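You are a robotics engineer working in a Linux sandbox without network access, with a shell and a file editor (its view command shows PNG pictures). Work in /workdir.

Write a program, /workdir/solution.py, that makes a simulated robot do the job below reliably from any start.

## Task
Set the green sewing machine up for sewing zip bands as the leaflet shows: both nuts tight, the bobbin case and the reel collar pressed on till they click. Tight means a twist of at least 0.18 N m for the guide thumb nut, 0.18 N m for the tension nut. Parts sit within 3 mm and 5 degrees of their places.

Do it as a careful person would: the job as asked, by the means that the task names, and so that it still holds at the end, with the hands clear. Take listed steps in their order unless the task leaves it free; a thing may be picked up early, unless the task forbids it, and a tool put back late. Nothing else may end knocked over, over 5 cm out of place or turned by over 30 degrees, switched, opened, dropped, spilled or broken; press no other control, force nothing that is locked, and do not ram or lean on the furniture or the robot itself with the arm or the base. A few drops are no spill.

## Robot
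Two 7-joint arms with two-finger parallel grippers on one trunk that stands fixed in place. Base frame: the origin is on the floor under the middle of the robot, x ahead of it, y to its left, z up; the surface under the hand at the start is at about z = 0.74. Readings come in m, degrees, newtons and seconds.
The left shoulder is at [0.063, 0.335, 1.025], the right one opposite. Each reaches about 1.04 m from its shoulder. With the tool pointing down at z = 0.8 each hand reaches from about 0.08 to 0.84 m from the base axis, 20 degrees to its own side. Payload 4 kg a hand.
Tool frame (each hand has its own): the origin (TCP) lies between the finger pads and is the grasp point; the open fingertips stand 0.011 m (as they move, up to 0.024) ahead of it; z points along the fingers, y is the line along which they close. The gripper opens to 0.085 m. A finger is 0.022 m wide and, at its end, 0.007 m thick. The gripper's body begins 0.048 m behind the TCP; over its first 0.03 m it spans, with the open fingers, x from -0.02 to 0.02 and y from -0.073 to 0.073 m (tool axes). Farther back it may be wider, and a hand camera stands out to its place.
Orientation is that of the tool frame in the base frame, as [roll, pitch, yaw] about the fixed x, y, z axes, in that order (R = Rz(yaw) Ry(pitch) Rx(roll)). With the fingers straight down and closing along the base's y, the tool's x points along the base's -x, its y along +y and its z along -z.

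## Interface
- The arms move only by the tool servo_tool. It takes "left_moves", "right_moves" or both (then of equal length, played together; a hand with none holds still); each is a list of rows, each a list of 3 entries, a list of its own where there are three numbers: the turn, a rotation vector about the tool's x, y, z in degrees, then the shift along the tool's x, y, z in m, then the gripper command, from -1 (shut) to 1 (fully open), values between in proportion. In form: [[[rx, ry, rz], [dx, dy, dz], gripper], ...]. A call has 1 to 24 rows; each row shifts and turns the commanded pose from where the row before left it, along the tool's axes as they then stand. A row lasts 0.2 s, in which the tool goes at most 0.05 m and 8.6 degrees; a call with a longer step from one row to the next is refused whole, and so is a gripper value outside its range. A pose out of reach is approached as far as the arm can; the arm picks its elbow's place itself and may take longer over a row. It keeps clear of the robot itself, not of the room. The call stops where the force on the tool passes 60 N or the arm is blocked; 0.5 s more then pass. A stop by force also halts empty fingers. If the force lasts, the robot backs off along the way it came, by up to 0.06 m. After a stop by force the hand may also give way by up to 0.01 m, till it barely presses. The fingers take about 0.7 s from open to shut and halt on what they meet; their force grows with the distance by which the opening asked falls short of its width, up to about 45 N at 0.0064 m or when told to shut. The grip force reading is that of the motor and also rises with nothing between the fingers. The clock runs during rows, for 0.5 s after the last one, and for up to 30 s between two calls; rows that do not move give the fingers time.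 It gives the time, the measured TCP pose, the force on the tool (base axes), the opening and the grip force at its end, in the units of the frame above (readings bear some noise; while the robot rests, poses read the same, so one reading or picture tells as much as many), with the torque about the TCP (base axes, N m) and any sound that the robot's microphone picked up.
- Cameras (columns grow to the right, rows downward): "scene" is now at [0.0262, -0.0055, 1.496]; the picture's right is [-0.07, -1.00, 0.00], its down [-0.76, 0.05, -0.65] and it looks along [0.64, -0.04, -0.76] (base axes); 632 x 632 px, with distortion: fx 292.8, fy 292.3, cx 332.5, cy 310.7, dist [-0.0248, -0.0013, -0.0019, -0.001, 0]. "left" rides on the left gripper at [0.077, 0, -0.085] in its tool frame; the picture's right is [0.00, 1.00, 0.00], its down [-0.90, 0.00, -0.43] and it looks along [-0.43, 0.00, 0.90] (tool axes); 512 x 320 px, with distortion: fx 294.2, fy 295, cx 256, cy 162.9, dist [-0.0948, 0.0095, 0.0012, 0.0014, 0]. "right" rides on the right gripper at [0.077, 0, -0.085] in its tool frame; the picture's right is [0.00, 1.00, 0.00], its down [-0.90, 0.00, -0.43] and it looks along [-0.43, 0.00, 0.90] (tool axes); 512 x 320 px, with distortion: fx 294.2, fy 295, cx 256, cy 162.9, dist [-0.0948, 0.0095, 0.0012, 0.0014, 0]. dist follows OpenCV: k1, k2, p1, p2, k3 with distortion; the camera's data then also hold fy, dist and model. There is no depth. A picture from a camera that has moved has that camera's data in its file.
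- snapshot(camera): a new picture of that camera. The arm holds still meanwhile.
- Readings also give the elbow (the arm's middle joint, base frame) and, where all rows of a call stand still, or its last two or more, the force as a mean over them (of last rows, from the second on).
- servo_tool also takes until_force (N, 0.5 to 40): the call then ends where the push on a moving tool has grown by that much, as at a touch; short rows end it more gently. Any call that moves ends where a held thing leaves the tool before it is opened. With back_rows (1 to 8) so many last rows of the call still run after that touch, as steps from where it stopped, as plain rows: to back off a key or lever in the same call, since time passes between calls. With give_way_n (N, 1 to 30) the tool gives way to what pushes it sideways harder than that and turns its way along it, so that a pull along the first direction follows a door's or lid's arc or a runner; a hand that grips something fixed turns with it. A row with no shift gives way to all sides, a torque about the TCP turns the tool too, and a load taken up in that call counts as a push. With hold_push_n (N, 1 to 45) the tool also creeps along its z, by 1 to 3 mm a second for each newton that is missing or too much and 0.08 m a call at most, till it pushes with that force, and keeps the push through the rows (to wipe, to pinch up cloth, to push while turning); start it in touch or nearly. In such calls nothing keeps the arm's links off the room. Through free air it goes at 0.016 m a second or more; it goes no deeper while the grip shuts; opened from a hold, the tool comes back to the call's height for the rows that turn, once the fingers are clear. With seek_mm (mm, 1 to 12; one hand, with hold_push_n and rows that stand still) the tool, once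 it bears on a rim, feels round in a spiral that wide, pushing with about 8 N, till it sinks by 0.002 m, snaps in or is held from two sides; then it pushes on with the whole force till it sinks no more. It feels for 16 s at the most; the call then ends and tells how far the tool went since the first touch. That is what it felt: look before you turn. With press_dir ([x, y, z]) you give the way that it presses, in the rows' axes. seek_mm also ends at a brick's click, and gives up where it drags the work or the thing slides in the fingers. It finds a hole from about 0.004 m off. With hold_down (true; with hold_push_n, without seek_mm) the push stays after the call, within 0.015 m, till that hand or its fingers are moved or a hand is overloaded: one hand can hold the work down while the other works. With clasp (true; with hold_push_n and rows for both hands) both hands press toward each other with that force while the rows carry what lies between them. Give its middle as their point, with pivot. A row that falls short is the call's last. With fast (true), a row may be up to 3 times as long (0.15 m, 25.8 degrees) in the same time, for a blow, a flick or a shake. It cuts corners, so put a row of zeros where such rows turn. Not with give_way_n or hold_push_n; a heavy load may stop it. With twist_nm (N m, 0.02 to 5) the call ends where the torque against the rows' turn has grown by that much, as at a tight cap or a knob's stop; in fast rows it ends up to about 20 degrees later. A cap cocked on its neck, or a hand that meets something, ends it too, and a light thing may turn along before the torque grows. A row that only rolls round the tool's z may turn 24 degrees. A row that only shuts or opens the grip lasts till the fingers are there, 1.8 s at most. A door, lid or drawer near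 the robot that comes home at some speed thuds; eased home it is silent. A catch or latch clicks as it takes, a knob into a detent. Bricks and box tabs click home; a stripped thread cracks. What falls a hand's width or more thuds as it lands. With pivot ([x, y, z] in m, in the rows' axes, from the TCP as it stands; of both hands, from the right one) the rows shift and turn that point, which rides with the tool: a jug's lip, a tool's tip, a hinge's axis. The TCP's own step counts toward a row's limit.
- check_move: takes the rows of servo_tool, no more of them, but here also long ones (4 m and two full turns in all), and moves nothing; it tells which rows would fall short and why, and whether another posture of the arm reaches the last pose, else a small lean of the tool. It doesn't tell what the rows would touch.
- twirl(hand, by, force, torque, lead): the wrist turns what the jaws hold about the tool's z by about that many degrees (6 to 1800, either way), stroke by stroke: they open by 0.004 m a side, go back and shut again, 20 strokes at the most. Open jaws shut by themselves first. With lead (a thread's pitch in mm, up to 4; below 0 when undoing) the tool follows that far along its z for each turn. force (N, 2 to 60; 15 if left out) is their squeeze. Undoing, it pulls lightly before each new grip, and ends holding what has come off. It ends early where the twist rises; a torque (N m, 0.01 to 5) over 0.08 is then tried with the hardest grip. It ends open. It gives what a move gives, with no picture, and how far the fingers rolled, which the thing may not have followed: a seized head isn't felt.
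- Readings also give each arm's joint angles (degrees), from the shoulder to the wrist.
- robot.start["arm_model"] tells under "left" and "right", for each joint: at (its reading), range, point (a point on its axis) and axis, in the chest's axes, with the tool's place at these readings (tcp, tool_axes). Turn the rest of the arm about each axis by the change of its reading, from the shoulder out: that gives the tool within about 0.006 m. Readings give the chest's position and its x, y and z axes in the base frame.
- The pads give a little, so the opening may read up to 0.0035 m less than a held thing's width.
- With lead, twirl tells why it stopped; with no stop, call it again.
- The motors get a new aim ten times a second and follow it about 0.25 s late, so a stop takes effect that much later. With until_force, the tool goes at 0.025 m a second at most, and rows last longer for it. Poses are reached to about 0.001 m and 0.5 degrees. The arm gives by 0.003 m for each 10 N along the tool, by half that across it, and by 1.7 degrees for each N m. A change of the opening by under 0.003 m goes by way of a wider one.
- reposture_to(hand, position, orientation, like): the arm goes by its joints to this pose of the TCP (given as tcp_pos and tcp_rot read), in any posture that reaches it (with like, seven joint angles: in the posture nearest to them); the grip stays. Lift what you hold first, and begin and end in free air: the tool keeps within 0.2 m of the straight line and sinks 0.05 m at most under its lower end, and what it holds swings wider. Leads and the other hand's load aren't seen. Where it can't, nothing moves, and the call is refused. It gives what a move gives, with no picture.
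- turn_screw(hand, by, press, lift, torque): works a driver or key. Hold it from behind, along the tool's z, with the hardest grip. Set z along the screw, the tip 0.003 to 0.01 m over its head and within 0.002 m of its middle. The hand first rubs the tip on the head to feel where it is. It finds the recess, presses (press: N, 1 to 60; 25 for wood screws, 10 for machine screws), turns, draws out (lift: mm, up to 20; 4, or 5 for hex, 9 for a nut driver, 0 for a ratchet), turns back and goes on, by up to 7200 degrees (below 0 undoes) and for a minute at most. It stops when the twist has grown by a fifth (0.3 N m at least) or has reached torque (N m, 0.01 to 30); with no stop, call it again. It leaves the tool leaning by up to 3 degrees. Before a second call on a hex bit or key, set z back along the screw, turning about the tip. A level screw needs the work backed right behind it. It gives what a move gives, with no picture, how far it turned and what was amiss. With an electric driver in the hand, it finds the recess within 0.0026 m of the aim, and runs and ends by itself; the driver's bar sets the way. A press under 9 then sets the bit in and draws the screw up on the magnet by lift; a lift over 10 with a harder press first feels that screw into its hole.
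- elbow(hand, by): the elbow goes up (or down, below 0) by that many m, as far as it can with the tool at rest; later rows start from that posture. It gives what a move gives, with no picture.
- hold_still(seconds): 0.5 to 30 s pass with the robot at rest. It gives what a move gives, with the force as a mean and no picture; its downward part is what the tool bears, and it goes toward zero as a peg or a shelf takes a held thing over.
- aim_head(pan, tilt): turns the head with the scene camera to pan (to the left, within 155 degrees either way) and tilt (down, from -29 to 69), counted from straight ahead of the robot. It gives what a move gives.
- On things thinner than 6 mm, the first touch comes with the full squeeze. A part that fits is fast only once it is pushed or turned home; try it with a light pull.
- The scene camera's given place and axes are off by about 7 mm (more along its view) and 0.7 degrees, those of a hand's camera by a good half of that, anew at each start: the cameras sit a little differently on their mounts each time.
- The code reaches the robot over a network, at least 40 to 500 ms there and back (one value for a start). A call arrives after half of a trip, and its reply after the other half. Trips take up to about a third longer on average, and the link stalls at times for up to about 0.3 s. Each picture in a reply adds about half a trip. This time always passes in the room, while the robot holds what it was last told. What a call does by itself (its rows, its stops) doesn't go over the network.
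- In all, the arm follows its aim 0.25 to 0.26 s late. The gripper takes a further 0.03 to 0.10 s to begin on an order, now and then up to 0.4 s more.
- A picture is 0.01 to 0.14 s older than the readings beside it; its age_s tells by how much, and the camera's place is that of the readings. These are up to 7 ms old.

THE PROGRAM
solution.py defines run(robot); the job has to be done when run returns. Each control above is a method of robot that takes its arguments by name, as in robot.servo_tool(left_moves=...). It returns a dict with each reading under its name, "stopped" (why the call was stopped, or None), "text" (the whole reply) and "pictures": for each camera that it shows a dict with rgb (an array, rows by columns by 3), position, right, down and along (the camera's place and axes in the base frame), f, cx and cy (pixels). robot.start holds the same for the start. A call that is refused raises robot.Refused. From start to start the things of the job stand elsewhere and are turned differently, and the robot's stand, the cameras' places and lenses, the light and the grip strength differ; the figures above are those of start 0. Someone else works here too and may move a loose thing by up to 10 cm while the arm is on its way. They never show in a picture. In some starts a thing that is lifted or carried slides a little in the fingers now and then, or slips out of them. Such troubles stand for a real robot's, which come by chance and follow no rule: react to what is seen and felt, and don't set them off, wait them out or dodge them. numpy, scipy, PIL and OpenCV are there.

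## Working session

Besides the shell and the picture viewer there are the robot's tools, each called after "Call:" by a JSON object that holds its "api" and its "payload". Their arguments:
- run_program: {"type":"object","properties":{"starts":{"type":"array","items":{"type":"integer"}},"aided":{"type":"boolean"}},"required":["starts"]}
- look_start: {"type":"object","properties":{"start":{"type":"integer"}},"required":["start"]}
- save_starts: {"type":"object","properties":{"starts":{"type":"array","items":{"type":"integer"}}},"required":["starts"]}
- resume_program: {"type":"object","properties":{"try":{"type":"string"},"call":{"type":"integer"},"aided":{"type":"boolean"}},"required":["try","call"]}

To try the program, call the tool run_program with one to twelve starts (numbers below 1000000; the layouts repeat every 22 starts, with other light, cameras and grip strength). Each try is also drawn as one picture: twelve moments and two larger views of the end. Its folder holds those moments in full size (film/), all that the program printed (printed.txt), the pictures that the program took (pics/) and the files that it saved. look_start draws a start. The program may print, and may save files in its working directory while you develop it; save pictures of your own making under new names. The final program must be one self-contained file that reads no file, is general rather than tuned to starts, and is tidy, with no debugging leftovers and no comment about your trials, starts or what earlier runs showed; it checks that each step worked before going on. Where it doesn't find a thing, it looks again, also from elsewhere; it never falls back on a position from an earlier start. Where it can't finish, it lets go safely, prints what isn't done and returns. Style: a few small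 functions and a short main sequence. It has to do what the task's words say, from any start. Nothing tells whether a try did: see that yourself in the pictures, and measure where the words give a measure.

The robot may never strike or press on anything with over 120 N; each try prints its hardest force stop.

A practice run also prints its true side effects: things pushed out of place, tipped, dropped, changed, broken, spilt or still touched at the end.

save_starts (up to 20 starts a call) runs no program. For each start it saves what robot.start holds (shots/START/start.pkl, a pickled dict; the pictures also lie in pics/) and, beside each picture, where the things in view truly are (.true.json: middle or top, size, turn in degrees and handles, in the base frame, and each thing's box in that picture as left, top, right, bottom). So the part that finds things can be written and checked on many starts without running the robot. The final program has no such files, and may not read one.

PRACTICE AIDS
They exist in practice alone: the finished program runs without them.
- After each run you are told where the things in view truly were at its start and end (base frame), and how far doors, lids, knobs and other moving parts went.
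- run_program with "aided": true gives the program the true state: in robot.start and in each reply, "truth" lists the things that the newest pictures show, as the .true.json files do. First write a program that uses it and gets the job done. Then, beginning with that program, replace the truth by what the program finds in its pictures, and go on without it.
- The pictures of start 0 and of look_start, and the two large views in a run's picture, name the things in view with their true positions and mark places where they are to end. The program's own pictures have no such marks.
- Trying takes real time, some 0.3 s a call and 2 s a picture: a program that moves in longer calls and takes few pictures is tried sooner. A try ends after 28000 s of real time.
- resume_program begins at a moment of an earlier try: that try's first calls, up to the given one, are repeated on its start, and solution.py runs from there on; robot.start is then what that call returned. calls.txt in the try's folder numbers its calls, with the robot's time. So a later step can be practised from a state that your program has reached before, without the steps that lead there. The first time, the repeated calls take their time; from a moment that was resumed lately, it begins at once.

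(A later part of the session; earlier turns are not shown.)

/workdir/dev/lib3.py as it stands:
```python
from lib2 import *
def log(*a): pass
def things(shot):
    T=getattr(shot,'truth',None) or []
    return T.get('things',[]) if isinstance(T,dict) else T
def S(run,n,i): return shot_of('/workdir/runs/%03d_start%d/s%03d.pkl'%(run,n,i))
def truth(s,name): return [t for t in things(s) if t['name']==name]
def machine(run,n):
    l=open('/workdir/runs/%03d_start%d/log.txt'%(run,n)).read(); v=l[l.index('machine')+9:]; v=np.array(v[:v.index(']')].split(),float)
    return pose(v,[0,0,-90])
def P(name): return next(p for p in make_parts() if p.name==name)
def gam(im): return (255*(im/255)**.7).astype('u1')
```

```bash
cd /workdir; cat dev/sum.py dev/view.py dev/build.py; ls runs | tail -5; ls runs/043 | head
```

```text
import sys,re,glob,numpy as np
num=lambda s:[float(x) for x in re.findall(r'-?\d+\.?\d*',s)]
for f in sorted(glob.glob('/workdir/runs/%03d_start*/log.txt'%int(sys.argv[1]))):
    out=[]; last=''
    for l in open(f):
        l=re.sub(r'\s+',' ',re.sub(r'array|np.float64|[()]','',l)).strip(); t=l[:l.find(']')+1].replace(' ',''); b=l[l.find(']')+2:]
        show=False
        if b.startswith('in hand'):
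            v=num(b[b.index('support'):]); show=v[0]<0.3 or np.abs(v[1:4]).max()>2.4 or v[4]>4 or (len(v)>8 and (np.abs(v[5:8]).max()>2 or v[8]>3))
        elif b.startswith('seated'):
            v=num(b[b.index('support'):]); show=v[0]<0.35 or np.abs(v[1:4]).max()>2 or v[4]>4 or (len(v)>8 and (np.abs(v[5:8]).max()>2 or v[8]>2))
        elif b.startswith('hover'): show=num(b[b.index('support'):])[0]<0.35
        elif b.startswith('gripped'):
            v=num(b); show=abs(v[2])>1.2 or abs(v[3])>2
        elif b.startswith('twists'): show='-t' in sys.argv
        elif b.startswith('pressed'): show='pop' in b or 'snap' not in b
        elif b.startswith('sought'): show='sank' not in b or 'pop' in b; b=b[:60]
        elif b.startswith('inspect'):
            if 'None' in b[-5:] and 'sure' not in b: show=True
            else:
                v=num(b[b.index('sure'):]); show=v[0]<0.4 or (len(v)>4 and np.abs(v[2:5]).max()>2.2)
        elif re.match('TROUBLE|STOCK|Trace|END|slid|DROP|FAILED|NO VIEW',b) or (b.startswith('REACH') and not b.startswith('REACH row 1 [')): show=True
        if show and b!=last: out.append(t+' '+(b[:150] if b.startswith('REACH') else b[:125])); last=b
    print('==',f.split('/')[-2]); n=int(sys.argv[2]) if len(sys.argv)>2 else 14
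    print('\n'.join(out[:n]))
# view.py run start name shot... : crops with truth centre
from lib3 import *
run,n=int(sys.argv[1]),int(sys.argv[2]); name=sys.argv[3]; ims=[]; R=float(os.environ.get('R',70))
for i in map(int,sys.argv[4:]):
    s=S(run,n,i); T=truth(s,name)
    if T: c=np.multiply(T[0]['centre'],1e3); print(i,s.side,c,T[0]['tilt'],T[0]['yaw']); im=crop(s,c,R,400)[0]
    else: im=cv2.resize(s.rgb.astype('u1'),(640,400)); print(i,'no truth')
    ims.append(gam(im))
cv2.imwrite('/workdir/v/a.png',np.hstack(ims)[...,::-1])
import glob,sys
s=''.join(open(f).read() for f in sorted(glob.glob('/workdir/src/[a-y]_*.py')))
for f in sys.argv[1:]: s+='\n\n'+open(f).read()
open('/workdir/solution.py','w').write(s)
043_start38
043_start39
043_start40
043_start43
043_start46ls: cannot access 'runs/043': No such file or directory
```

```bash
cd /workdir && for s in 22 30; do echo == $s; awk '/MOVE fit bay cover/{f=1} /MOVE fit zip guide/{f=0} f' runs/043_start$s/log.txt | cut -c1-200; done; echo; for d in runs/043_start*; do echo -n "$d: "; awk '/MOVE fit bay cover/{f=1} /MOVE fit zip guide/{f=0} f' $d/log.txt | grep -E 'lowered|sought' | sed -E 's/\[ *[0-9]+\] //; s/\[.*//' | tr '\n' ';'; echo; done; head -5 runs/043_start22/calls.txt | cut -c1-300; cat runs/0*/calls.txt | grep -io 'heard[^;]*' | sort | uniq -c | sort -rn | head
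```

```text
== 22
[ 257] MOVE fit bay cover plate left w 35.4 lean -12 tilt 0 [628, 435, 770, 276, 1, -12] 16 0.0 0.0 -> [592, 61, 803, 270, 0, -12] 10 0.0 0.0
[ 264] hover bay cover plate support 0.65 [ 0.2 -0.2  0. ]
[ 271] gripped off [-1.3 -0.7  0.7] opening 0.4 [0.3 0.1 0.4]
[ 282] in hand bay cover plate shot 33 support 0.37 [-0.   0.1 -0.5] tilt 0.9 true (array([1.6, 0.6, 1. ]), 3, np.float64(-0.2))
[ 284] lowered 3 short 3.2 [-0.9 -0.8 -1.9] 
[ 286] lowered 3 short 2.9 [-0.4  0.5 -0.5] 
[ 287] lowered 8 short 2.7 [-0.5 -0.6 -0.7] 
[ 305] sought short 2.3 [-0.   9.3] None 
[ 306] lowered 3 short 2.3 [-0.4  0.4  0.8] 
[ 307] lowered 3 short 2.4 [-0.3 -0.3  0.7] 
[ 309] lowered 8 short 2.3 [ 1.5 -0.6  1. ] 
[ 327] sought short 1.5 [ 0.4 15.5] None 
[ 328] lowered 3 short 1.6 [-2.6  0.6  1.2] 
[ 329] lowered 3 short 1.5 [-1.6  1.   0.3] 
[ 330] lowered 8 short 1.5 [-0.7 -0.3  0.8] 
[ 349] sought short 1.7 [-0.4 21.3] None 
[ 350] lowered 3 short 1.7 [0.3 0.7 0.6] 
[ 351] lowered 3 short 1.7 [0.  0.6 0.7] 
[ 352] lowered 8 short 1.7 [-0.8  1.   0.9] 
[ 370] sought short 1.6 [ 0.2 27.1] None 
[ 370] TROUBLE bay cover plate it does not go onto its seat
[ 397] inspect bay cover plate [400. -19. 746.] -> (array([396.6, -17.2, 740. ]), 0, 'sure 0.79', 'shots', 34, 'true', (array([ 0.4,  0.2, -0.1]), 0, np.float64(0.2)))
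[ 397] MOVE fit bay cover plate left w 35.4 lean -12 tilt 0 [408, -23, 770, 151, -10, 6] 16 0.0 0.0 -> [592, 61, 803, 270, 0, -12] 10 0.0 0.0
[ 407] hover bay cover plate support 0.66 [-0.5  0.4 -0. ]
[ 413] gripped off [ 0.5 -0.  -0.3] opening 0.5 [ 0.1 -0.1  0.2]
[ 426] in hand bay cover plate shot 37 support 0.51 [ 0.3  0.2 -0.6] tilt 0.3 true (array([ 0. ,  0.4, -0.6]), 0, np.float64(0.2))
[ 429] lowered 3 short 3.3 [0.3 0.9 0. ] 
[ 430] lowered 3 short 3.2 [ 0.3 -0.2  0.4] 
[ 431] lowered 8 short 3.1 [-0.6 -0.3  0.7] 
[ 443] sought short -0.2 [0.3 0.1] stopped in row 3 (left hand): it sank and bears again, or is held from two sides; the commanded pose is now the measured one 
[ 447] seated bay cover plate support 0.69 [0.9 0.1 0.6] tilt 0.6  true (array([ 0.2,  0.9, -0.1]), 0, np.float64(-0.0))
[ 465] REACH row 1 [-29.9, 14.1, 6.0, 87.9, -1.8, 78.0, 36.0] [-15.8, 79.6, -41.4, 27.1, -7.7, 74.3, 89.7] [0.4009, 0.5608, 1.058] [0.8061, -0.2071, 0.8468]
[ 466] inspect zip guide [ 826. -107.  741.] -> (array([ 826.1, -108.1,  740. ]), 0, 'sure 0.63', 'shots', 39, 'true', (array([0.2, 0.3, 0.1]), 0, np.float64(-0.2)))
[ 466] MOVE set_down zip guide right w 43.6 lean 25 tilt 0 [832, -105, 766, 212, 21, 13] 16 0.0 0.0 -> [385, -25, 766, 135, 18, -18] 10 0.0 0.0
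[ 481] hover zip guide support 0.62 [-0.5 -0.  -0. ]
[ 488] gripped off [ 0.9 -1.1  0.6] opening 0.3 [-0.1  0.1  0.7]
[ 526] REACH row 1 [24.7, 23.7, -12.8, 117.8, -20.3, 25.8, 61.6] [-38.6, 14.2, -6.0, 87.5, 1.6, 78.2, 32.2] [0.3763, 0.0201, 0.8771] [0.4005, -0.5589, 1.0599]
[ 534] inspect zip guide [381. -20. 740.] -> (array([380.8, -19.7, 740. ]), 0, 'sure 0.69', 'shots', 42, 'true', (array([ 0.4, -0.5,  0.1]), 0, np.float64(-0.4)))
== 30
[ 306] MOVE fit bay cover plate left w 35.4 lean -12 tilt 0 [413, -2, 770, 180, -12, 0] 16 0.0 0.0 -> [592, 61, 803, 270, 0, -12] 10 0.0 0.0
[ 319] REACH row 1 [40.5, 44.5, 3.4, 86.5, -11.2, 58.9, -31.3] [-32.8, 14.2, 1.8, 87.4, -0.4, 78.6, 34.8] [0.4133, -0.0023, 0.8151] [0.3999, -0.5597, 1.0597]
[ 320] hover bay cover plate support 0.72 [-0.9 -0.9 -0. ]
[ 327] gripped off [-1.   0.1 -0.3] opening 0.5 [ 0.1 -0.2  0.1]
[ 337] REACH row 1 [28.2, 47.4, 13.8, 77.4, -27.1, 54.9, -93.3] [-32.8, 14.2, 1.8, 87.4, -0.4, 78.6, 34.9] [0.5913, 0.0606, 0.832] [0.3999, -0.5598, 1.0597]
[ 340] in hand bay cover plate shot 36 support 0.42 [-0.8  0.1 -0.1] tilt 2.6 true (array([0.4, 0.5, 0.1]), 0, np.float64(-0.3))
[ 343] lowered 3 short 2.5 [ 0.2  0.5 -0.6] 
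[ 344] lowered 3 short 1.7 [ 0.6  0.6 -1.4] 
[ 345] lowered 8 short 0.8 [-0.7  0.4  0.2] 
[ 350] seated bay cover plate support 0.39 [0.9 0.2 1.6] tilt 0.5  true (array([ 1. , -1. ,  1.9]), 3, np.float64(-0.0))
[ 364] inspect zip guide [ 726. -324.  740.] -> (array([ 725.6, -324.4,  740. ]), 0, 'sure 0.66', 'shots', 38, 'true', (array([ 0.4, -0.3,  0.1]), 0, np.float64(0.0)))
[ 364] MOVE set_down zip guide right w 37.2 lean 0 tilt 0 [731, -291, 769, 171, 0, 0] 16 0.0 0.0 -> [404, 24, 769, 135, 0, 0] 10 0.0 0.0
[ 374] hover zip guide support 0.68 [ 0.1  0.1 -0. ]
[ 381] gripped off [ 0.1  0.6 -0.3] opening -1.1 [-0.1 -0.1 -0.1]
[ 423] inspect zip guide [380.   1. 740.] -> (array([379.8,   1.1, 740. ]), 0, 'sure 0.68', 'shots', 41, 'true', (array([0.4, 0.1, 0.1]), 0, np.float64(-0.0)))

runs/043_start22: lowered 3 short 3.2 ;lowered 3 short 2.9 ;lowered 8 short 2.7 ;sought short 2.3 ;lowered 3 short 2.3 ;lowered 3 short 2.4 ;lowered 8 short 2.3 ;sought short 1.5 ;lowered 3 short 1.6 ;lowered 3 short 1.5 ;lowered 8 short 1.5 ;sought short 1.7 ;lowered 3 short 1.7 ;lowered 3 short 1.7 ;lowered 8 short 1.7 ;sought short 1.6 ;lowered 3 short 3.3 ;lowered 3 short 3.2 ;lowered 8 short 3.1 ;sought short -0.2 ;
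runs/043_start26: lowered 3 short 3.7 ;lowered 3 short 3.7 ;lowered 8 short 2.9 ;sought short -1.6 ;
runs/043_start29: lowered 3 short 2.4 ;lowered 3 short -0.0 ;
runs/043_start30: lowered 3 short 2.5 ;lowered 3 short 1.7 ;lowered 8 short 0.8 ;
runs/043_start31: lowered 3 short -0.1 ;
runs/043_start32: lowered 3 short 3.1 ;lowered 3 short 0.1 ;
runs/043_start36: lowered 3 short 2.5 ;lowered 3 short 0.6 ;
runs/043_start38: lowered 3 short 2.6 ;lowered 3 short 2.0 ;lowered 8 short 1.0 ;
runs/043_start39: lowered 3 short 2.8 ;lowered 3 short 2.8 ;lowered 8 short 1.6 ;sought short -1.0 ;
runs/043_start40: lowered 3 short 3.0 ;lowered 3 short 3.0 ;lowered 8 short 3.0 ;sought short -1.4 ;
runs/043_start43: lowered 3 short 3.1 ;lowered 3 short 3.0 ;lowered 8 short 2.3 ;sought short -0.4 ;
runs/043_start46: lowered 3 short 3.3 ;lowered 3 short 3.3 ;lowered 8 short 2.5 ;sought short -0.7 ;
1 6.3 s reposture_to
2 12.8 s reposture_to
3 15.0 s servo_tool
4 16.0 s hold_still
5 16.1 s snapshot
```

```bash
cd /workdir && for d in runs/03[147]_start*; do echo -n "${d#runs/}: "; awk '/MOVE fit bay cover/{f=1} /MOVE (fit|set_down) zip guide/{f=0} f' $d/log.txt | grep -E 'lowered|sought|seated' | sed -E 's/\[ *[0-9]+\] //; s/stopped in.*two sides.*/SANK/; s/np.float64//; s/array//;s/bay cover plate//' | cut -c1-110| tr -s ' ' | tr '\n' ';'; echo; done; grep -h "seated bay" runs/043*/log.txt | cut -c1-150; cat runs/0[34]*/log.txt | grep -oE "(snap|pop|thud|crack|click)[a-z ,]*" | sort | uniq -c
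```

```text
031_start0: lowered True short -0.2 [ 0.8 -0.8 -0.3] {'None'};seated support 0.71 [0.8 0.2 0.5] tilt 0.4 true (([ 0.1, 0.7, -0.1]), 0, (-0.0));
031_start21: lowered True short 0.1 [ 0.1 -0.1 1.2] {'None'};seated support 0.75 [ 0.5 -0.2 0.7] tilt 1.5 true (([ 0.2, 0. , -0.1]), 0, (-0.0));
031_start7: lowered True short 2.6 [-0.8 0.3 -0.5] {'None'};sought short -0.7 [0.1 0.2] None {'None'};lowered True short -0.7 [-0.4 -2.9 -0.1] {'None'};seated support 0.81 [0.4 0.3 0.1] tilt 0.7 true (([ 0.1, 0.1, -0.1]), 0, (1.0));
034_start10: lowered short 0.3 [ 0.5 -0.6 0.6] ;seated support 0.70 [ 0.4 -0. 0.3] tilt 0.7 true (([ 0.1, 0.2, -0.2]), 0, (-0.0));
034_start12: lowered short 4.6 [ 0.2 -0.4 -0.8] ;sought short 1.7 [-0.5 0.2] SANK;lowered short 1.7 [-0.7 -0.4 1.1] ;sought short 0.1 [-0.1 -0.5] None ;lowered short 0.1 [ 0.5 -3.5 3.2] ;seated support 0.83 [ 0.3 -0.1 0.5] tilt 0.6 true (([ 0. , 0.1, -0.1]), 0, (1.0));
034_start16: lowered short 0.2 [-1.1 1. 0.3] ;seated support 0.78 [ 1. -0.7 0.4] tilt 0.7 true (([ 0.9, -0. , -0.2]), 0, (-0.0));
034_start18: lowered short 2.8 [-0.1 0.4 0.1] ;sought short -0.8 [-0. -1.7] SANK;lowered short -0.8 [-2.2 1. 6.8] ;seated support 0.71 [ 0.8 -0.7 0.9] tilt 0.4 true (([ 0.1, -0.2, -0.1]), 0, (-0.1));
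034_start19: lowered short 3.3 [-0.8 0. 0.3] ;sought short 0.8 [-0.4 -0.2] SANK;lowered short 0.8 [-0.9 1.2 6.4] ;seated support 0.75 [-0.3 0.2 0.8] tilt 0.8 true (([-0.8, -0.3, -0.1]), 0, (-0.0));
034_start20: lowered short 3.0 [ 0.6 -1.1 0.1] ;sought short -0.0 [-0.4 0.3] SANK;lowered short -0.0 [-0.5 0. 6.3] ;seated support 0.66 [0. 0.1 0.6] tilt 0.8 true (([-0.8, 1. , -0.2]), 0, (-0.0));
034_start3: lowered short 0.2 [1.6 0.5 0.5] ;seated support 0.68 [0.2 0. 0.3] tilt 0.7 true (([ 0.1, 0.7, -0.1]), 0, (-0.1));
034_start6: lowered short 3.1 [0.4 0.1 0.1] ;sought short -0.4 [-0.1 -1. ] SANK;lowered short -0.4 [-0.2 1.3 6.6] ;seated support 0.70 [0.8 0.1 1.3] tilt 0.6 true (([ 0.1, -0.3, -0.1]), 0, (1.0));
037_start1: lowered short 0.5 [ 0. -0.7 0.3] ;seated support 0.68 [0.3 0.3 0.5] tilt 0.5 true (([ 0. , -0.1, -0.1]), 0, (0.0));
037_start11: lowered short 0.2 [0. 0.4 0.3] ;seated support 0.77 [ 0.6 -0.1 0.2] tilt 0.4 true (([ 0.1, -0.4, -0.1]), 0, (-0.0));
037_start13: lowered short 0.2 [ 0.8 0.7 -0.7] ;seated support 0.72 [0.9 0.1 0.3] tilt 0.7 true (([ 0. , 0. , -0.1]), 0, (-0.0));
037_start14: lowered short 6.0 [0.3 0.1 0.2] ;sought short 1.4 [-0.7 -0.8] SANK;lowered short 1.4 [-0.3 1. 0.9] ;sought short 0.1 [0. 0.2] None ;lowered short 0.1 [ 2.5 -2.9 3.9] ;seated support 0.74 [-0.4 0.1 0.3] tilt 0.6 true (([ 0.2, 0.2, -0.1]), 0, (-1.0));
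037_start15: lowered short 2.5 [ 0.4 0.3 -1. ] ;sought short -1.9 [-0.2 0.1] None ;lowered short -1.9 [-0.3 -5.7 4.7] ;seated support 0.73 [-0.2 0.1 0.4] tilt 0.7 true (([-0. , 0.7, -0.2]), 0, (-0.0));
037_start17: lowered short 2.6 [ 0.3 0.9 -0.2] ;sought short -0.8 [ 0.3 -0.5] None ;lowered short -0.8 [6.2 4.3 1.5] ;seated support 0.72 [-0.1 -0.2 0.8] tilt 0.9 true (([-0.7, -0.9, -0.1]), 0, (0.0));
037_start2: lowered short 0.0 [-1.3 0.3 -1.5] ;seated support 0.76 [ 0. -0.3 0.3] tilt 0.4 true (([ 0.1, -0.3, -0.1]), 0, (-0.0));
037_start3: lowered short 3.4 [-0.7 0.8 -0.9] ;sought short 1.1 [-0.4 -0.7] SANK;lowered short 1.1 [-0.8 1. 6.5] ;seated support 0.67 [0.5 0.1 1. ] tilt 0.8 true (([-0.8, 0.7, -0.1]), 0, (-0.0));
037_start4: lowered short 3.0 [-0.4 0.1 0.5] ;sought short -1.3 [0.3 0.3] SANK;lowered short -1.3 [0.4 0.8 6.6] ;seated support 0.72 [ 1. -0.2 0.1] tilt 0.6 true (([ 0.9, 0.8, -0.1]), 0, (-0.0));
037_start5: lowered short -0.2 [-0.3 0.2 0.6] ;seated support 0.72 [0.9 0. 0.5] tilt 0.4 true (([ 1.3, -0.1, -0.1]), 0, (-0.0));
037_start8: lowered short 0.2 [-0.5 0.2 1. ] ;seated support 0.66 [ 0.2 -0. 0.7] tilt 0.7 true (([ 0.2, 0.1, -0.1]), 0, (-0.0));
037_start9: lowered short 0.1 [ 0. -0.2 1.3] ;seated support 0.67 [0.3 0.3 0.5] tilt 0.7 true (([ 0.2, 1. , -0.1]), 0, (-0.0));
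[ 447] seated bay cover plate support 0.69 [0.9 0.1 0.6] tilt 0.6  true (array([ 0.2,  0.9, -0.1]), 0, np.float64(-0.0))
[ 366] seated bay cover plate support 0.69 [-0.  -0.1 -0.2] tilt 0.7  true (array([-0. ,  0.1, -0.1]), 0, np.float64(0.0))
[ 327] seated bay cover plate support 0.72 [-0.4 -0.  -0.2] tilt 1.2  true (array([-0. , -0.1, -0.1]), 0, np.float64(0.0))
[ 350] seated bay cover plate support 0.39 [0.9 0.2 1.6] tilt 0.5  true (array([ 1. , -1. ,  1.9]), 3, np.float64(-0.0))
[ 302] seated bay cover plate support 0.63 [0.1 0.1 0.5] tilt 1.0  true (array([-0.9, -0. , -0.1]), 0, np.float64(0.0))
[ 378] seated bay cover plate support 0.60 [ 0.7 -0.6  1.4] tilt 0.4  true (array([ 0.2,  0. , -0.1]), 0, np.float64(-0.0))
[ 420] seated bay cover plate support 0.63 [-0.5  0.   0.2] tilt 0.6  true (array([ 0.1,  0.1, -0.2]), 0, np.float64(0.0))
[ 491] seated bay cover plate support 0.76 [1.  0.  0.7] tilt 0.5  true (array([ 0.1,  0.1, -0.1]), 0, np.float64(0.0))
[ 385] seated bay cover plate support 0.68 [-0.1 -0.2  0.7] tilt 0.8  true (array([-0.9, -0.9, -0.1]), 0, np.float64(0.0))
[ 387] seated bay cover plate support 0.57 [-0.1 -0.   1.4] tilt 0.4  true (array([ 0.2, -0.3, -0.1]), 0, np.float64(-0.0))
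[ 512] seated bay cover plate support 0.79 [-0.1  0.   1.1] tilt 0.5  true (array([-0.7, -1.1, -0.1]), 0, np.float64(-0.0))
[ 409] seated bay cover plate support 0.75 [0.2 0.  0.8] tilt 0.6  true (array([ 0.1, -0.2, -0.1]), 0, np.float64(-1.1))
      8 pop
      3 popsnap
      1 popsnap true 
    137 snap
     60 snap true 
      1 snappop true 
```

```bash
cd /workdir && grep -h -B2 -A2 "slipped out" runs/03[147]_start*/log.txt runs/043_start*/log.txt | grep -v REACH | sed -E 's/np.float64//; s/array//g' | tr -s ' ' | cut -c1-170; awk '/MOVE fit tension spring/{f=1} /MOVE fit tension nut/{f=0} f' runs/043_start39/log.txt | cut -c1-200 | head -20
```

```text
[ 323] MOVE fit bay cover plate left w 35.4 lean -12 tilt 0 [719, 309, 778, 330, 10, -6] 16 1.2 0.0 -> [592, 61, 803, 270, 0, -12] 10 0.0 0.0
[ 334] hover bay cover plate support 0.69 [0.2 0. 0. ]
[ 345] TROUBLE bay cover plate it slipped out of the fingers
[ 363] inspect bay cover plate [729. 303. 740.] -> (([731.8, 303.5, 748. ]), 0, 'sure 0.83', 'shots', 33, 'true', (([ 0.2, 0.5, -0.1]), 0, (-0.0)))
[ 363] MOVE fit bay cover plate left w 35.4 lean -18 tilt 0 [720, 309, 778, 336, 16, -7] 16 1.7 0.0 -> [592, 61, 803, 270, 0, -18] 10 0.0 0.0
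--
[ 275] hover bay cover plate support 0.72 [-0.8 0.1 -0. ]
[ 282] gripped off [-0.2 -0. -0.7] opening 0.8 [-0.2 0. 0.5]
[ 284] TROUBLE bay cover plate it slipped out of the fingers
[ 284] opening 27.3 force [ 0.5 0. -0.1]
[ 299] inspect bay cover plate [728. 281. 740.] -> (([726.1, 280.8, 748. ]), 0, 'sure 0.73', 'shots', 33, 'true', (([-0.1, 0.2, -0.1]), 0, (0.2)))
--
[ 554] hover guide thumb nut support 0.55 [ 0.1 0.8 -0. ]
[ 561] gripped off [ 0. -0.2 0.2] opening -0.4 [-0.2 0.1 0.1]
[ 575] TROUBLE guide thumb nut it slipped out of the fingers
[ 575] opening 17.2 force [0.5 0.1 0.4]
[ 627] inspect guide thumb nut [430. -78. 740.] -> None
--
[ 912] hover tension disc support 0.85 [-0. 0.6 0. ]
[ 918] gripped off [0.3 0.2 0.1] opening -0.7 [-0.1 0. 0.1]
[ 925] TROUBLE tension disc it slipped out of the fingers
[ 925] opening 24.6 force [ 0.9 -0.1 0.5]
[ 943] inspect tension disc [ 399. -176. 740.] -> (([ 400. , -174.6, 740. ]), 0, 'sure 0.75', 'shots', 59, 'true', (([-0. , -0.4, -0.4]), 0, None))
--
[1391] hover small thread cone support 0.65 [-0.1 -0.2 -0. ]
[1398] gripped off [-0.5 -0.9 -0.1] opening 0.1 [0.3 0. 0.2]
[1400] TROUBLE small thread cone it slipped out of the fingers
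[1400] opening 30.700000000000003 force [-0.1 0.7 0.4]
[1413] inspect small thread cone [ 557. -487. 740.] -> (([ 558.7, -483.8, 740. ]), 0, 'sure 0.75', 'shots', 82, 'true', (([ 0.3, -0.2, 0. ]), 0, None))
--
[ 154] hover bobbin case support 0.64 [-0.1 -0.9 -0. ]
[ 162] gripped off [-1.2 0.3 -0.3] opening 0.4 [ 0. -0.1 -0.2]
[ 169] TROUBLE bobbin case it slipped out of the fingers
[ 169] opening 26.1 force [-0.3 -0.4 0. ]
[ 194] inspect bobbin case [401. -41. 740.] -> (([411.4, -15.9, 740. ]), 0, 'sure 0.66', 'shots', 25, 'true', (([-0.4, -0.1, -0.5]), 0, None))
--
[1076] MOVE fit tension spring left w 13.2 lean 12 tilt 0 [484, 271, 788, 60, -6, -10] 16 0.0 0.0 -> [601, -85, 997, 151, 11, -6] 10 0.5 0.0
[1083] hover tension spring support 0.44 [ 0.3 -0.5 -0. ]
[1089] TROUBLE tension spring it slipped out of the fingers
[1092] opening 4.4 force [-0.9 0.5 0.2]
[1105] inspect tension spring [484. 271. 740.] -> None
--
[ 317] hover bay cover plate support 0.64 [ 0.2 -0.6 0. ]
[ 325] gripped off [-0.5 0.1 -0. ] opening 0.7 [-0.1 -0.1 0.6]
[ 330] TROUBLE bay cover plate it slipped out of the fingers
[ 330] opening 27.2 force [-1.2 -1.9 0. ]
[ 365] inspect bay cover plate [521. 56. 750.] -> (([429.8, 197.8, 740. ]), 0, 'sure 0.72', 'shots', 35, 'true', (([ 0.2, 0.2, -0.1]), 0, (-0.1)))
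--
[1510] hover small thread cone support 0.55 [-0.6 0.1 0. ]
[1517] gripped off [ 0.4 -0.2 -0.8] opening 0.2 [ 0.1 -0. 0.1]
[1519] TROUBLE small thread cone it slipped out of the fingers
[1519] opening 31.9 force [-0.3 -0.5 1.3]
[1534] inspect small thread cone [803. -0. 740.] -> (([803.5, -2.1, 740. ]), 0, 'sure 0.64', 'shots', 86, 'true', (([0.4, 0.1, 0. ]), 0, None))
--
[1201] hover tension disc support 0.66 [ 0.1 -0.2 0. ]
[1208] gripped off [-0.2 1.6 -0.3] opening -0.7 [-0.1 -0.1 0.1]
[1212] TROUBLE tension disc it slipped out of the fingers
[1212] opening 24.400000000000002 force [-0.5 2.6 0.5]
--
[ 698] hover zip guide support 0.69 [-0. 0.2 0. ]
[ 706] gripped off [ 0.3 -0.3 -0.2] opening -1.3 [0. 0. 0.3]
[ 716] TROUBLE zip guide it slipped out of the fingers
[ 716] opening 29.5 force [ 0.2 -0.3 -0.2]
--
[ 448] hover zip guide support 0.60 [0.4 0.9 0. ]
[ 455] gripped off [ 0.1 -0.6 0.1] opening 0.4 [ 0.1 -0.4 0.3]
[ 457] TROUBLE zip guide it slipped out of the fingers
[ 457] opening 36.1 force [0.3 0.7 1.1]
--
[ 622] hover zip guide support 0.59 [0.9 0.9 0. ]
[ 629] gripped off [-0.3 -0.3 0.2] opening 0.5 [-0.1 -1.8 0.1]
[ 630] TROUBLE zip guide it slipped out of the fingers
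[ 630] opening 35.4 force [0.6 0.8 0.3]
--
[ 800] hover zip guide support 0.55 [0.8 0.6 0. ]
[ 807] gripped off [ 0.1 -0.2 -0.8] opening 0.4 [-0.2 0.1 0. ]
[ 809] TROUBLE zip guide it slipped out of the fingers
[ 809] opening 33.7 force [-0.2 0.8 -0.6]
--
[ 972] hover zip guide support 0.59 [0.5 0.9 0. ]
[ 979] gripped off [ 0.5 0. -0.1] opening 0.4 [-0.1 0.2 0.1]
[ 980] TROUBLE zip guide it slipped out of the fingers
[ 980] opening 35.1 force [-0.4 0. 0. ]
--
[1057] hover zip guide support 0.58 [0.8 0.8 0. ]
[1064] gripped off [0.2 0. 0.4] opening 0.6 [-0.1 -0.1 0.1]
[1066] TROUBLE zip guide it slipped out of the fingers
[1066] opening 35.3 force [-0.3 -0.7 0.1]
--
[1141] hover zip guide support 0.63 [0.7 0.8 0. ]
[1148] gripped off [ 0.3 -0.1 0.8] opening 0.4 [0.6 0.4 0.5]
[1149] TROUBLE zip guide it slipped out of the fingers
[1149] opening 35.1 force [ 0.2 0.7 -0.1]
--
[1225] hover zip guide support 0.59 [1. 0.9 0. ]
[1232] gripped off [ 0.4 -0.1 -0.6] opening 0.5 [-0.1 -0.3 0.3]
[1234] TROUBLE zip guide it slipped out of the fingers
[1234] opening 35.4 force [0.2 1. 0.3]
--
[1280] hover zip guide support 0.59 [0.9 0.7 0. ]
[1288] gripped off [-0. -0.1 -0.3] opening 0.4 [-0.3 0.5 0.1]
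[1289] TROUBLE zip guide it slipped out of the fingers
[1289] opening 35.8 force [ 0.4 -0.1 -0.3]
--
[1369] hover zip guide support 0.59 [0.8 0.9 0. ]
[1376] gripped off [-0.4 -0.4 -0.6] opening 0.7 [0. 0.1 0.4]
[1378] TROUBLE zip guide it slipped out of the fingers
[1378] opening 36.1 force [-0.6 -0.3 -0.2]
--
[1453] hover zip guide support 0.62 [ 0.4 0.6 -0. ]
[1461] gripped off [-0.4 -0.6 -0.4] opening 0.5 [-0.1 0.2 0.1]
[1463] TROUBLE zip guide it slipped out of the fingers
[1463] opening 36.4 force [ 0.3 -0.5 0.2]
--
[1540] hover zip guide support 0.59 [0.4 1. 0. ]
[1546] gripped off [ 0.8 -0. 0.6] opening 0.4 [1.6 0.2 0.1]
[1548] TROUBLE zip guide it slipped out of the fingers
[1548] opening 35.7 force [-0.2 -0.4 0. ]
--
[1595] hover zip guide support 0.58 [1.1 1.2 0. ]
[1602] gripped off [-0.1 -0.6 0.1] opening 0.2 [-0.1 -0.1 0.1]
[1604] TROUBLE zip guide it slipped out of the fingers
[1604] opening 33.5 force [-0.1 0.1 -0.3]
--
[1491] hover cone dish support 0.64 [0.7 1.1 0. ]
[1498] gripped off [-0.8 0.4 -0.1] opening 0.5 [0.2 0.1 0.2]
[1504] TROUBLE cone dish it slipped out of the fingers
[1504] opening 48.800000000000004 force [ 0.6 -1.1 0.4]
[1527] inspect cone dish [ 611. -460. 740.] -> (([ 631.9, -466.5, 756. ]), 0, 'sure 0.67', 'shots', 77, 'true', (([ 0.1, -0.5, -0.9]), 0, None))
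--
[ 454] hover zip guide support 0.50 [-0.4 0.5 -0. ]
[ 462] gripped off [-0.5 -0.4 0.2] opening -1.1 [0.1 0.1 0.2]
[ 474] TROUBLE zip guide it slipped out of the fingers
[ 474] opening 28.9 force [0.1 0.5 0.2]
[ 500] inspect zip guide [763. -97. 740.] -> (([777. , -71.4, 740. ]), 0, 'sure 0.68', 'shots', 45, 'true', (([-0. , -0.3, 0.1]), 0, (0.2)))
--
[1642] hover zip reel support 0.76 [-0.1 -0. -0. ]
[1649] gripped off [ 0.5 -0.4 0. ] opening 0.4 [-0. 0.3 -0.1]
[1655] TROUBLE zip reel it slipped out of the fingers
[1655] opening 47.199999999999996 force [ 0.5 -0.9 -0.4]
[1681] inspect zip reel [558. 318. 754.] -> (([583.5, 439.3, 748. ]), 0, 'sure 0.86', 'shots', 95, 'true', (([ 0.5, -0.3, 0. ]), 0, None))
--
[ 523] hover zip guide support 0.62 [-0.8 0.1 -0. ]
[ 532] gripped off [-0.7 -0. 0.5] opening 0.3 [ 0. 0.1 -0.1]
[ 543] TROUBLE zip guide it slipped out of the fingers
[ 543] opening 38.4 force [-0.2 0.8 0.4]
--
[1214] hover tension disc support 0.77 [-1.2 -0.3 0. ]
[1224] gripped off [-0.4 -0.1 0.4] opening -0.7 [ 0. -0.1 0.1]
[1229] TROUBLE tension disc it slipped out of the fingers
[1229] opening 24.400000000000002 force [-0.7 1.2 1.3]
[1260] inspect tension disc [ 550. -305. 750.] -> (([ 524.7, -402.8, 746.6]), 16, 'sure 0.74', 'shots', 63, 'true', (([ 0.3, -0.1, -1.8]), 18, None))
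--
[1380] hover tension disc support 0.79 [ 0.1 -1.4 0. ]
[1389] gripped off [-0.1 0.8 0.6] opening 0.1 [-0.1 -0.1 0.2]
[1396] TROUBLE tension disc it slipped out of the fingers
[1396] opening 23.5 force [-0.9 0.3 0.5]
[1425] inspect tension disc [498. -63. 750.] -> (([349.2, -36.2, 740. ]), 0, 'sure 0.72', 'shots', 74, 'true', (([-0.2, 0.2, -0.4]), 180, None))
--
[ 361] hover bay cover plate support 0.61 [-0.7 0.5 0. ]
[ 368] gripped off [0.2 0.3 0.7] opening 0.5 [-0. 0.1 0.6]
[ 370] TROUBLE bay cover plate it slipped out of the fingers
[ 370] opening 27.3 force [ 0.6 -0.3 0.2]
--
[2419] hover reel collar support 0.89 [-0.4 0.2 0. ]
[2426] gripped off [ 0.1 1.3 -0.5] opening 0.6 [ 0. -0.1 0.2]
[2433] TROUBLE reel collar it slipped out of the fingers
[2433] opening 19.099999999999998 force [ 0.2 0. -0.6]
[2463] inspect reel collar [767. 157. 740.] -> (([784.2, 131.4, 740. ]), 0, 'sure 0.84', 'shots', 103, 'true', (([-0.2, -0.4, -0.6]), 0, None))
[1042] MOVE fit tension spring left w 13.2 lean 6 tilt 0 [673, 263, 771, 180, 6, 0] 16 0.0 0.0 -> [601, -35, 996, 147, 5, -3] 10 1.0 0.0
[1055] hover tension spring support 0.44 [-0.2 -0.8 -0. ]
[1060] in the way at 1.1937699215071689 [0.9 0.9 1.4] [ 0.5  0.1 -0.2]
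[1061] in the way at 1.1937699215071689 [-0.3  0.2  1.3] [-0.1 -0.3  0. ]
[1064] TROUBLE tension spring something is in the way of the fingers
[1074] inspect tension spring [674. 263. 740.] -> (array([674. , 261.9, 740. ]), 0, 'sure 0.50', 'shots', 68, 'true', (array([-0.1,  0.1,  0.4]), 0, None))
[1074] MOVE fit tension spring left w 13.2 lean 6 tilt 0 [674, 262, 771, 220, 5, 4] 16 0.0 0.0 -> [601, -35, 996, 147, 5, -3] 10 1.0 0.0
[1083] hover tension spring support 0.41 [-0.2 -0.4  0. ]
[1090] in the way at 0.8937698968702534 [-0.1 -0.6  1.3] [0.1 0.1 0. ]
[1093] gripped off [-0.3  0.6  0.7] opening 0.2 [-0.9  0.9  4.5]
[1105] in hand tension spring shot 71 support 0.44 [ 0.3  0.1 -0.1] tilt 1.5 true (array([ 0.3, -0.4, -0.5]), 0, None)
[1108] lowered 3 short 0.1 [0.3 0.1 0.9] 
[1114] seated tension spring support 0.35 [-0.  -0.5  0.1] tilt 0.6  true (array([ 0.5, -0.4,  0.4]), 0, None)
[1127] inspect tension nut [630. 184. 750.] -> (array([630.4, 183.1, 750. ]), 0, 'sure 0.73', 'shots', 73, 'true', (array([0.6, 0.9, 0. ]), 0, None))
```

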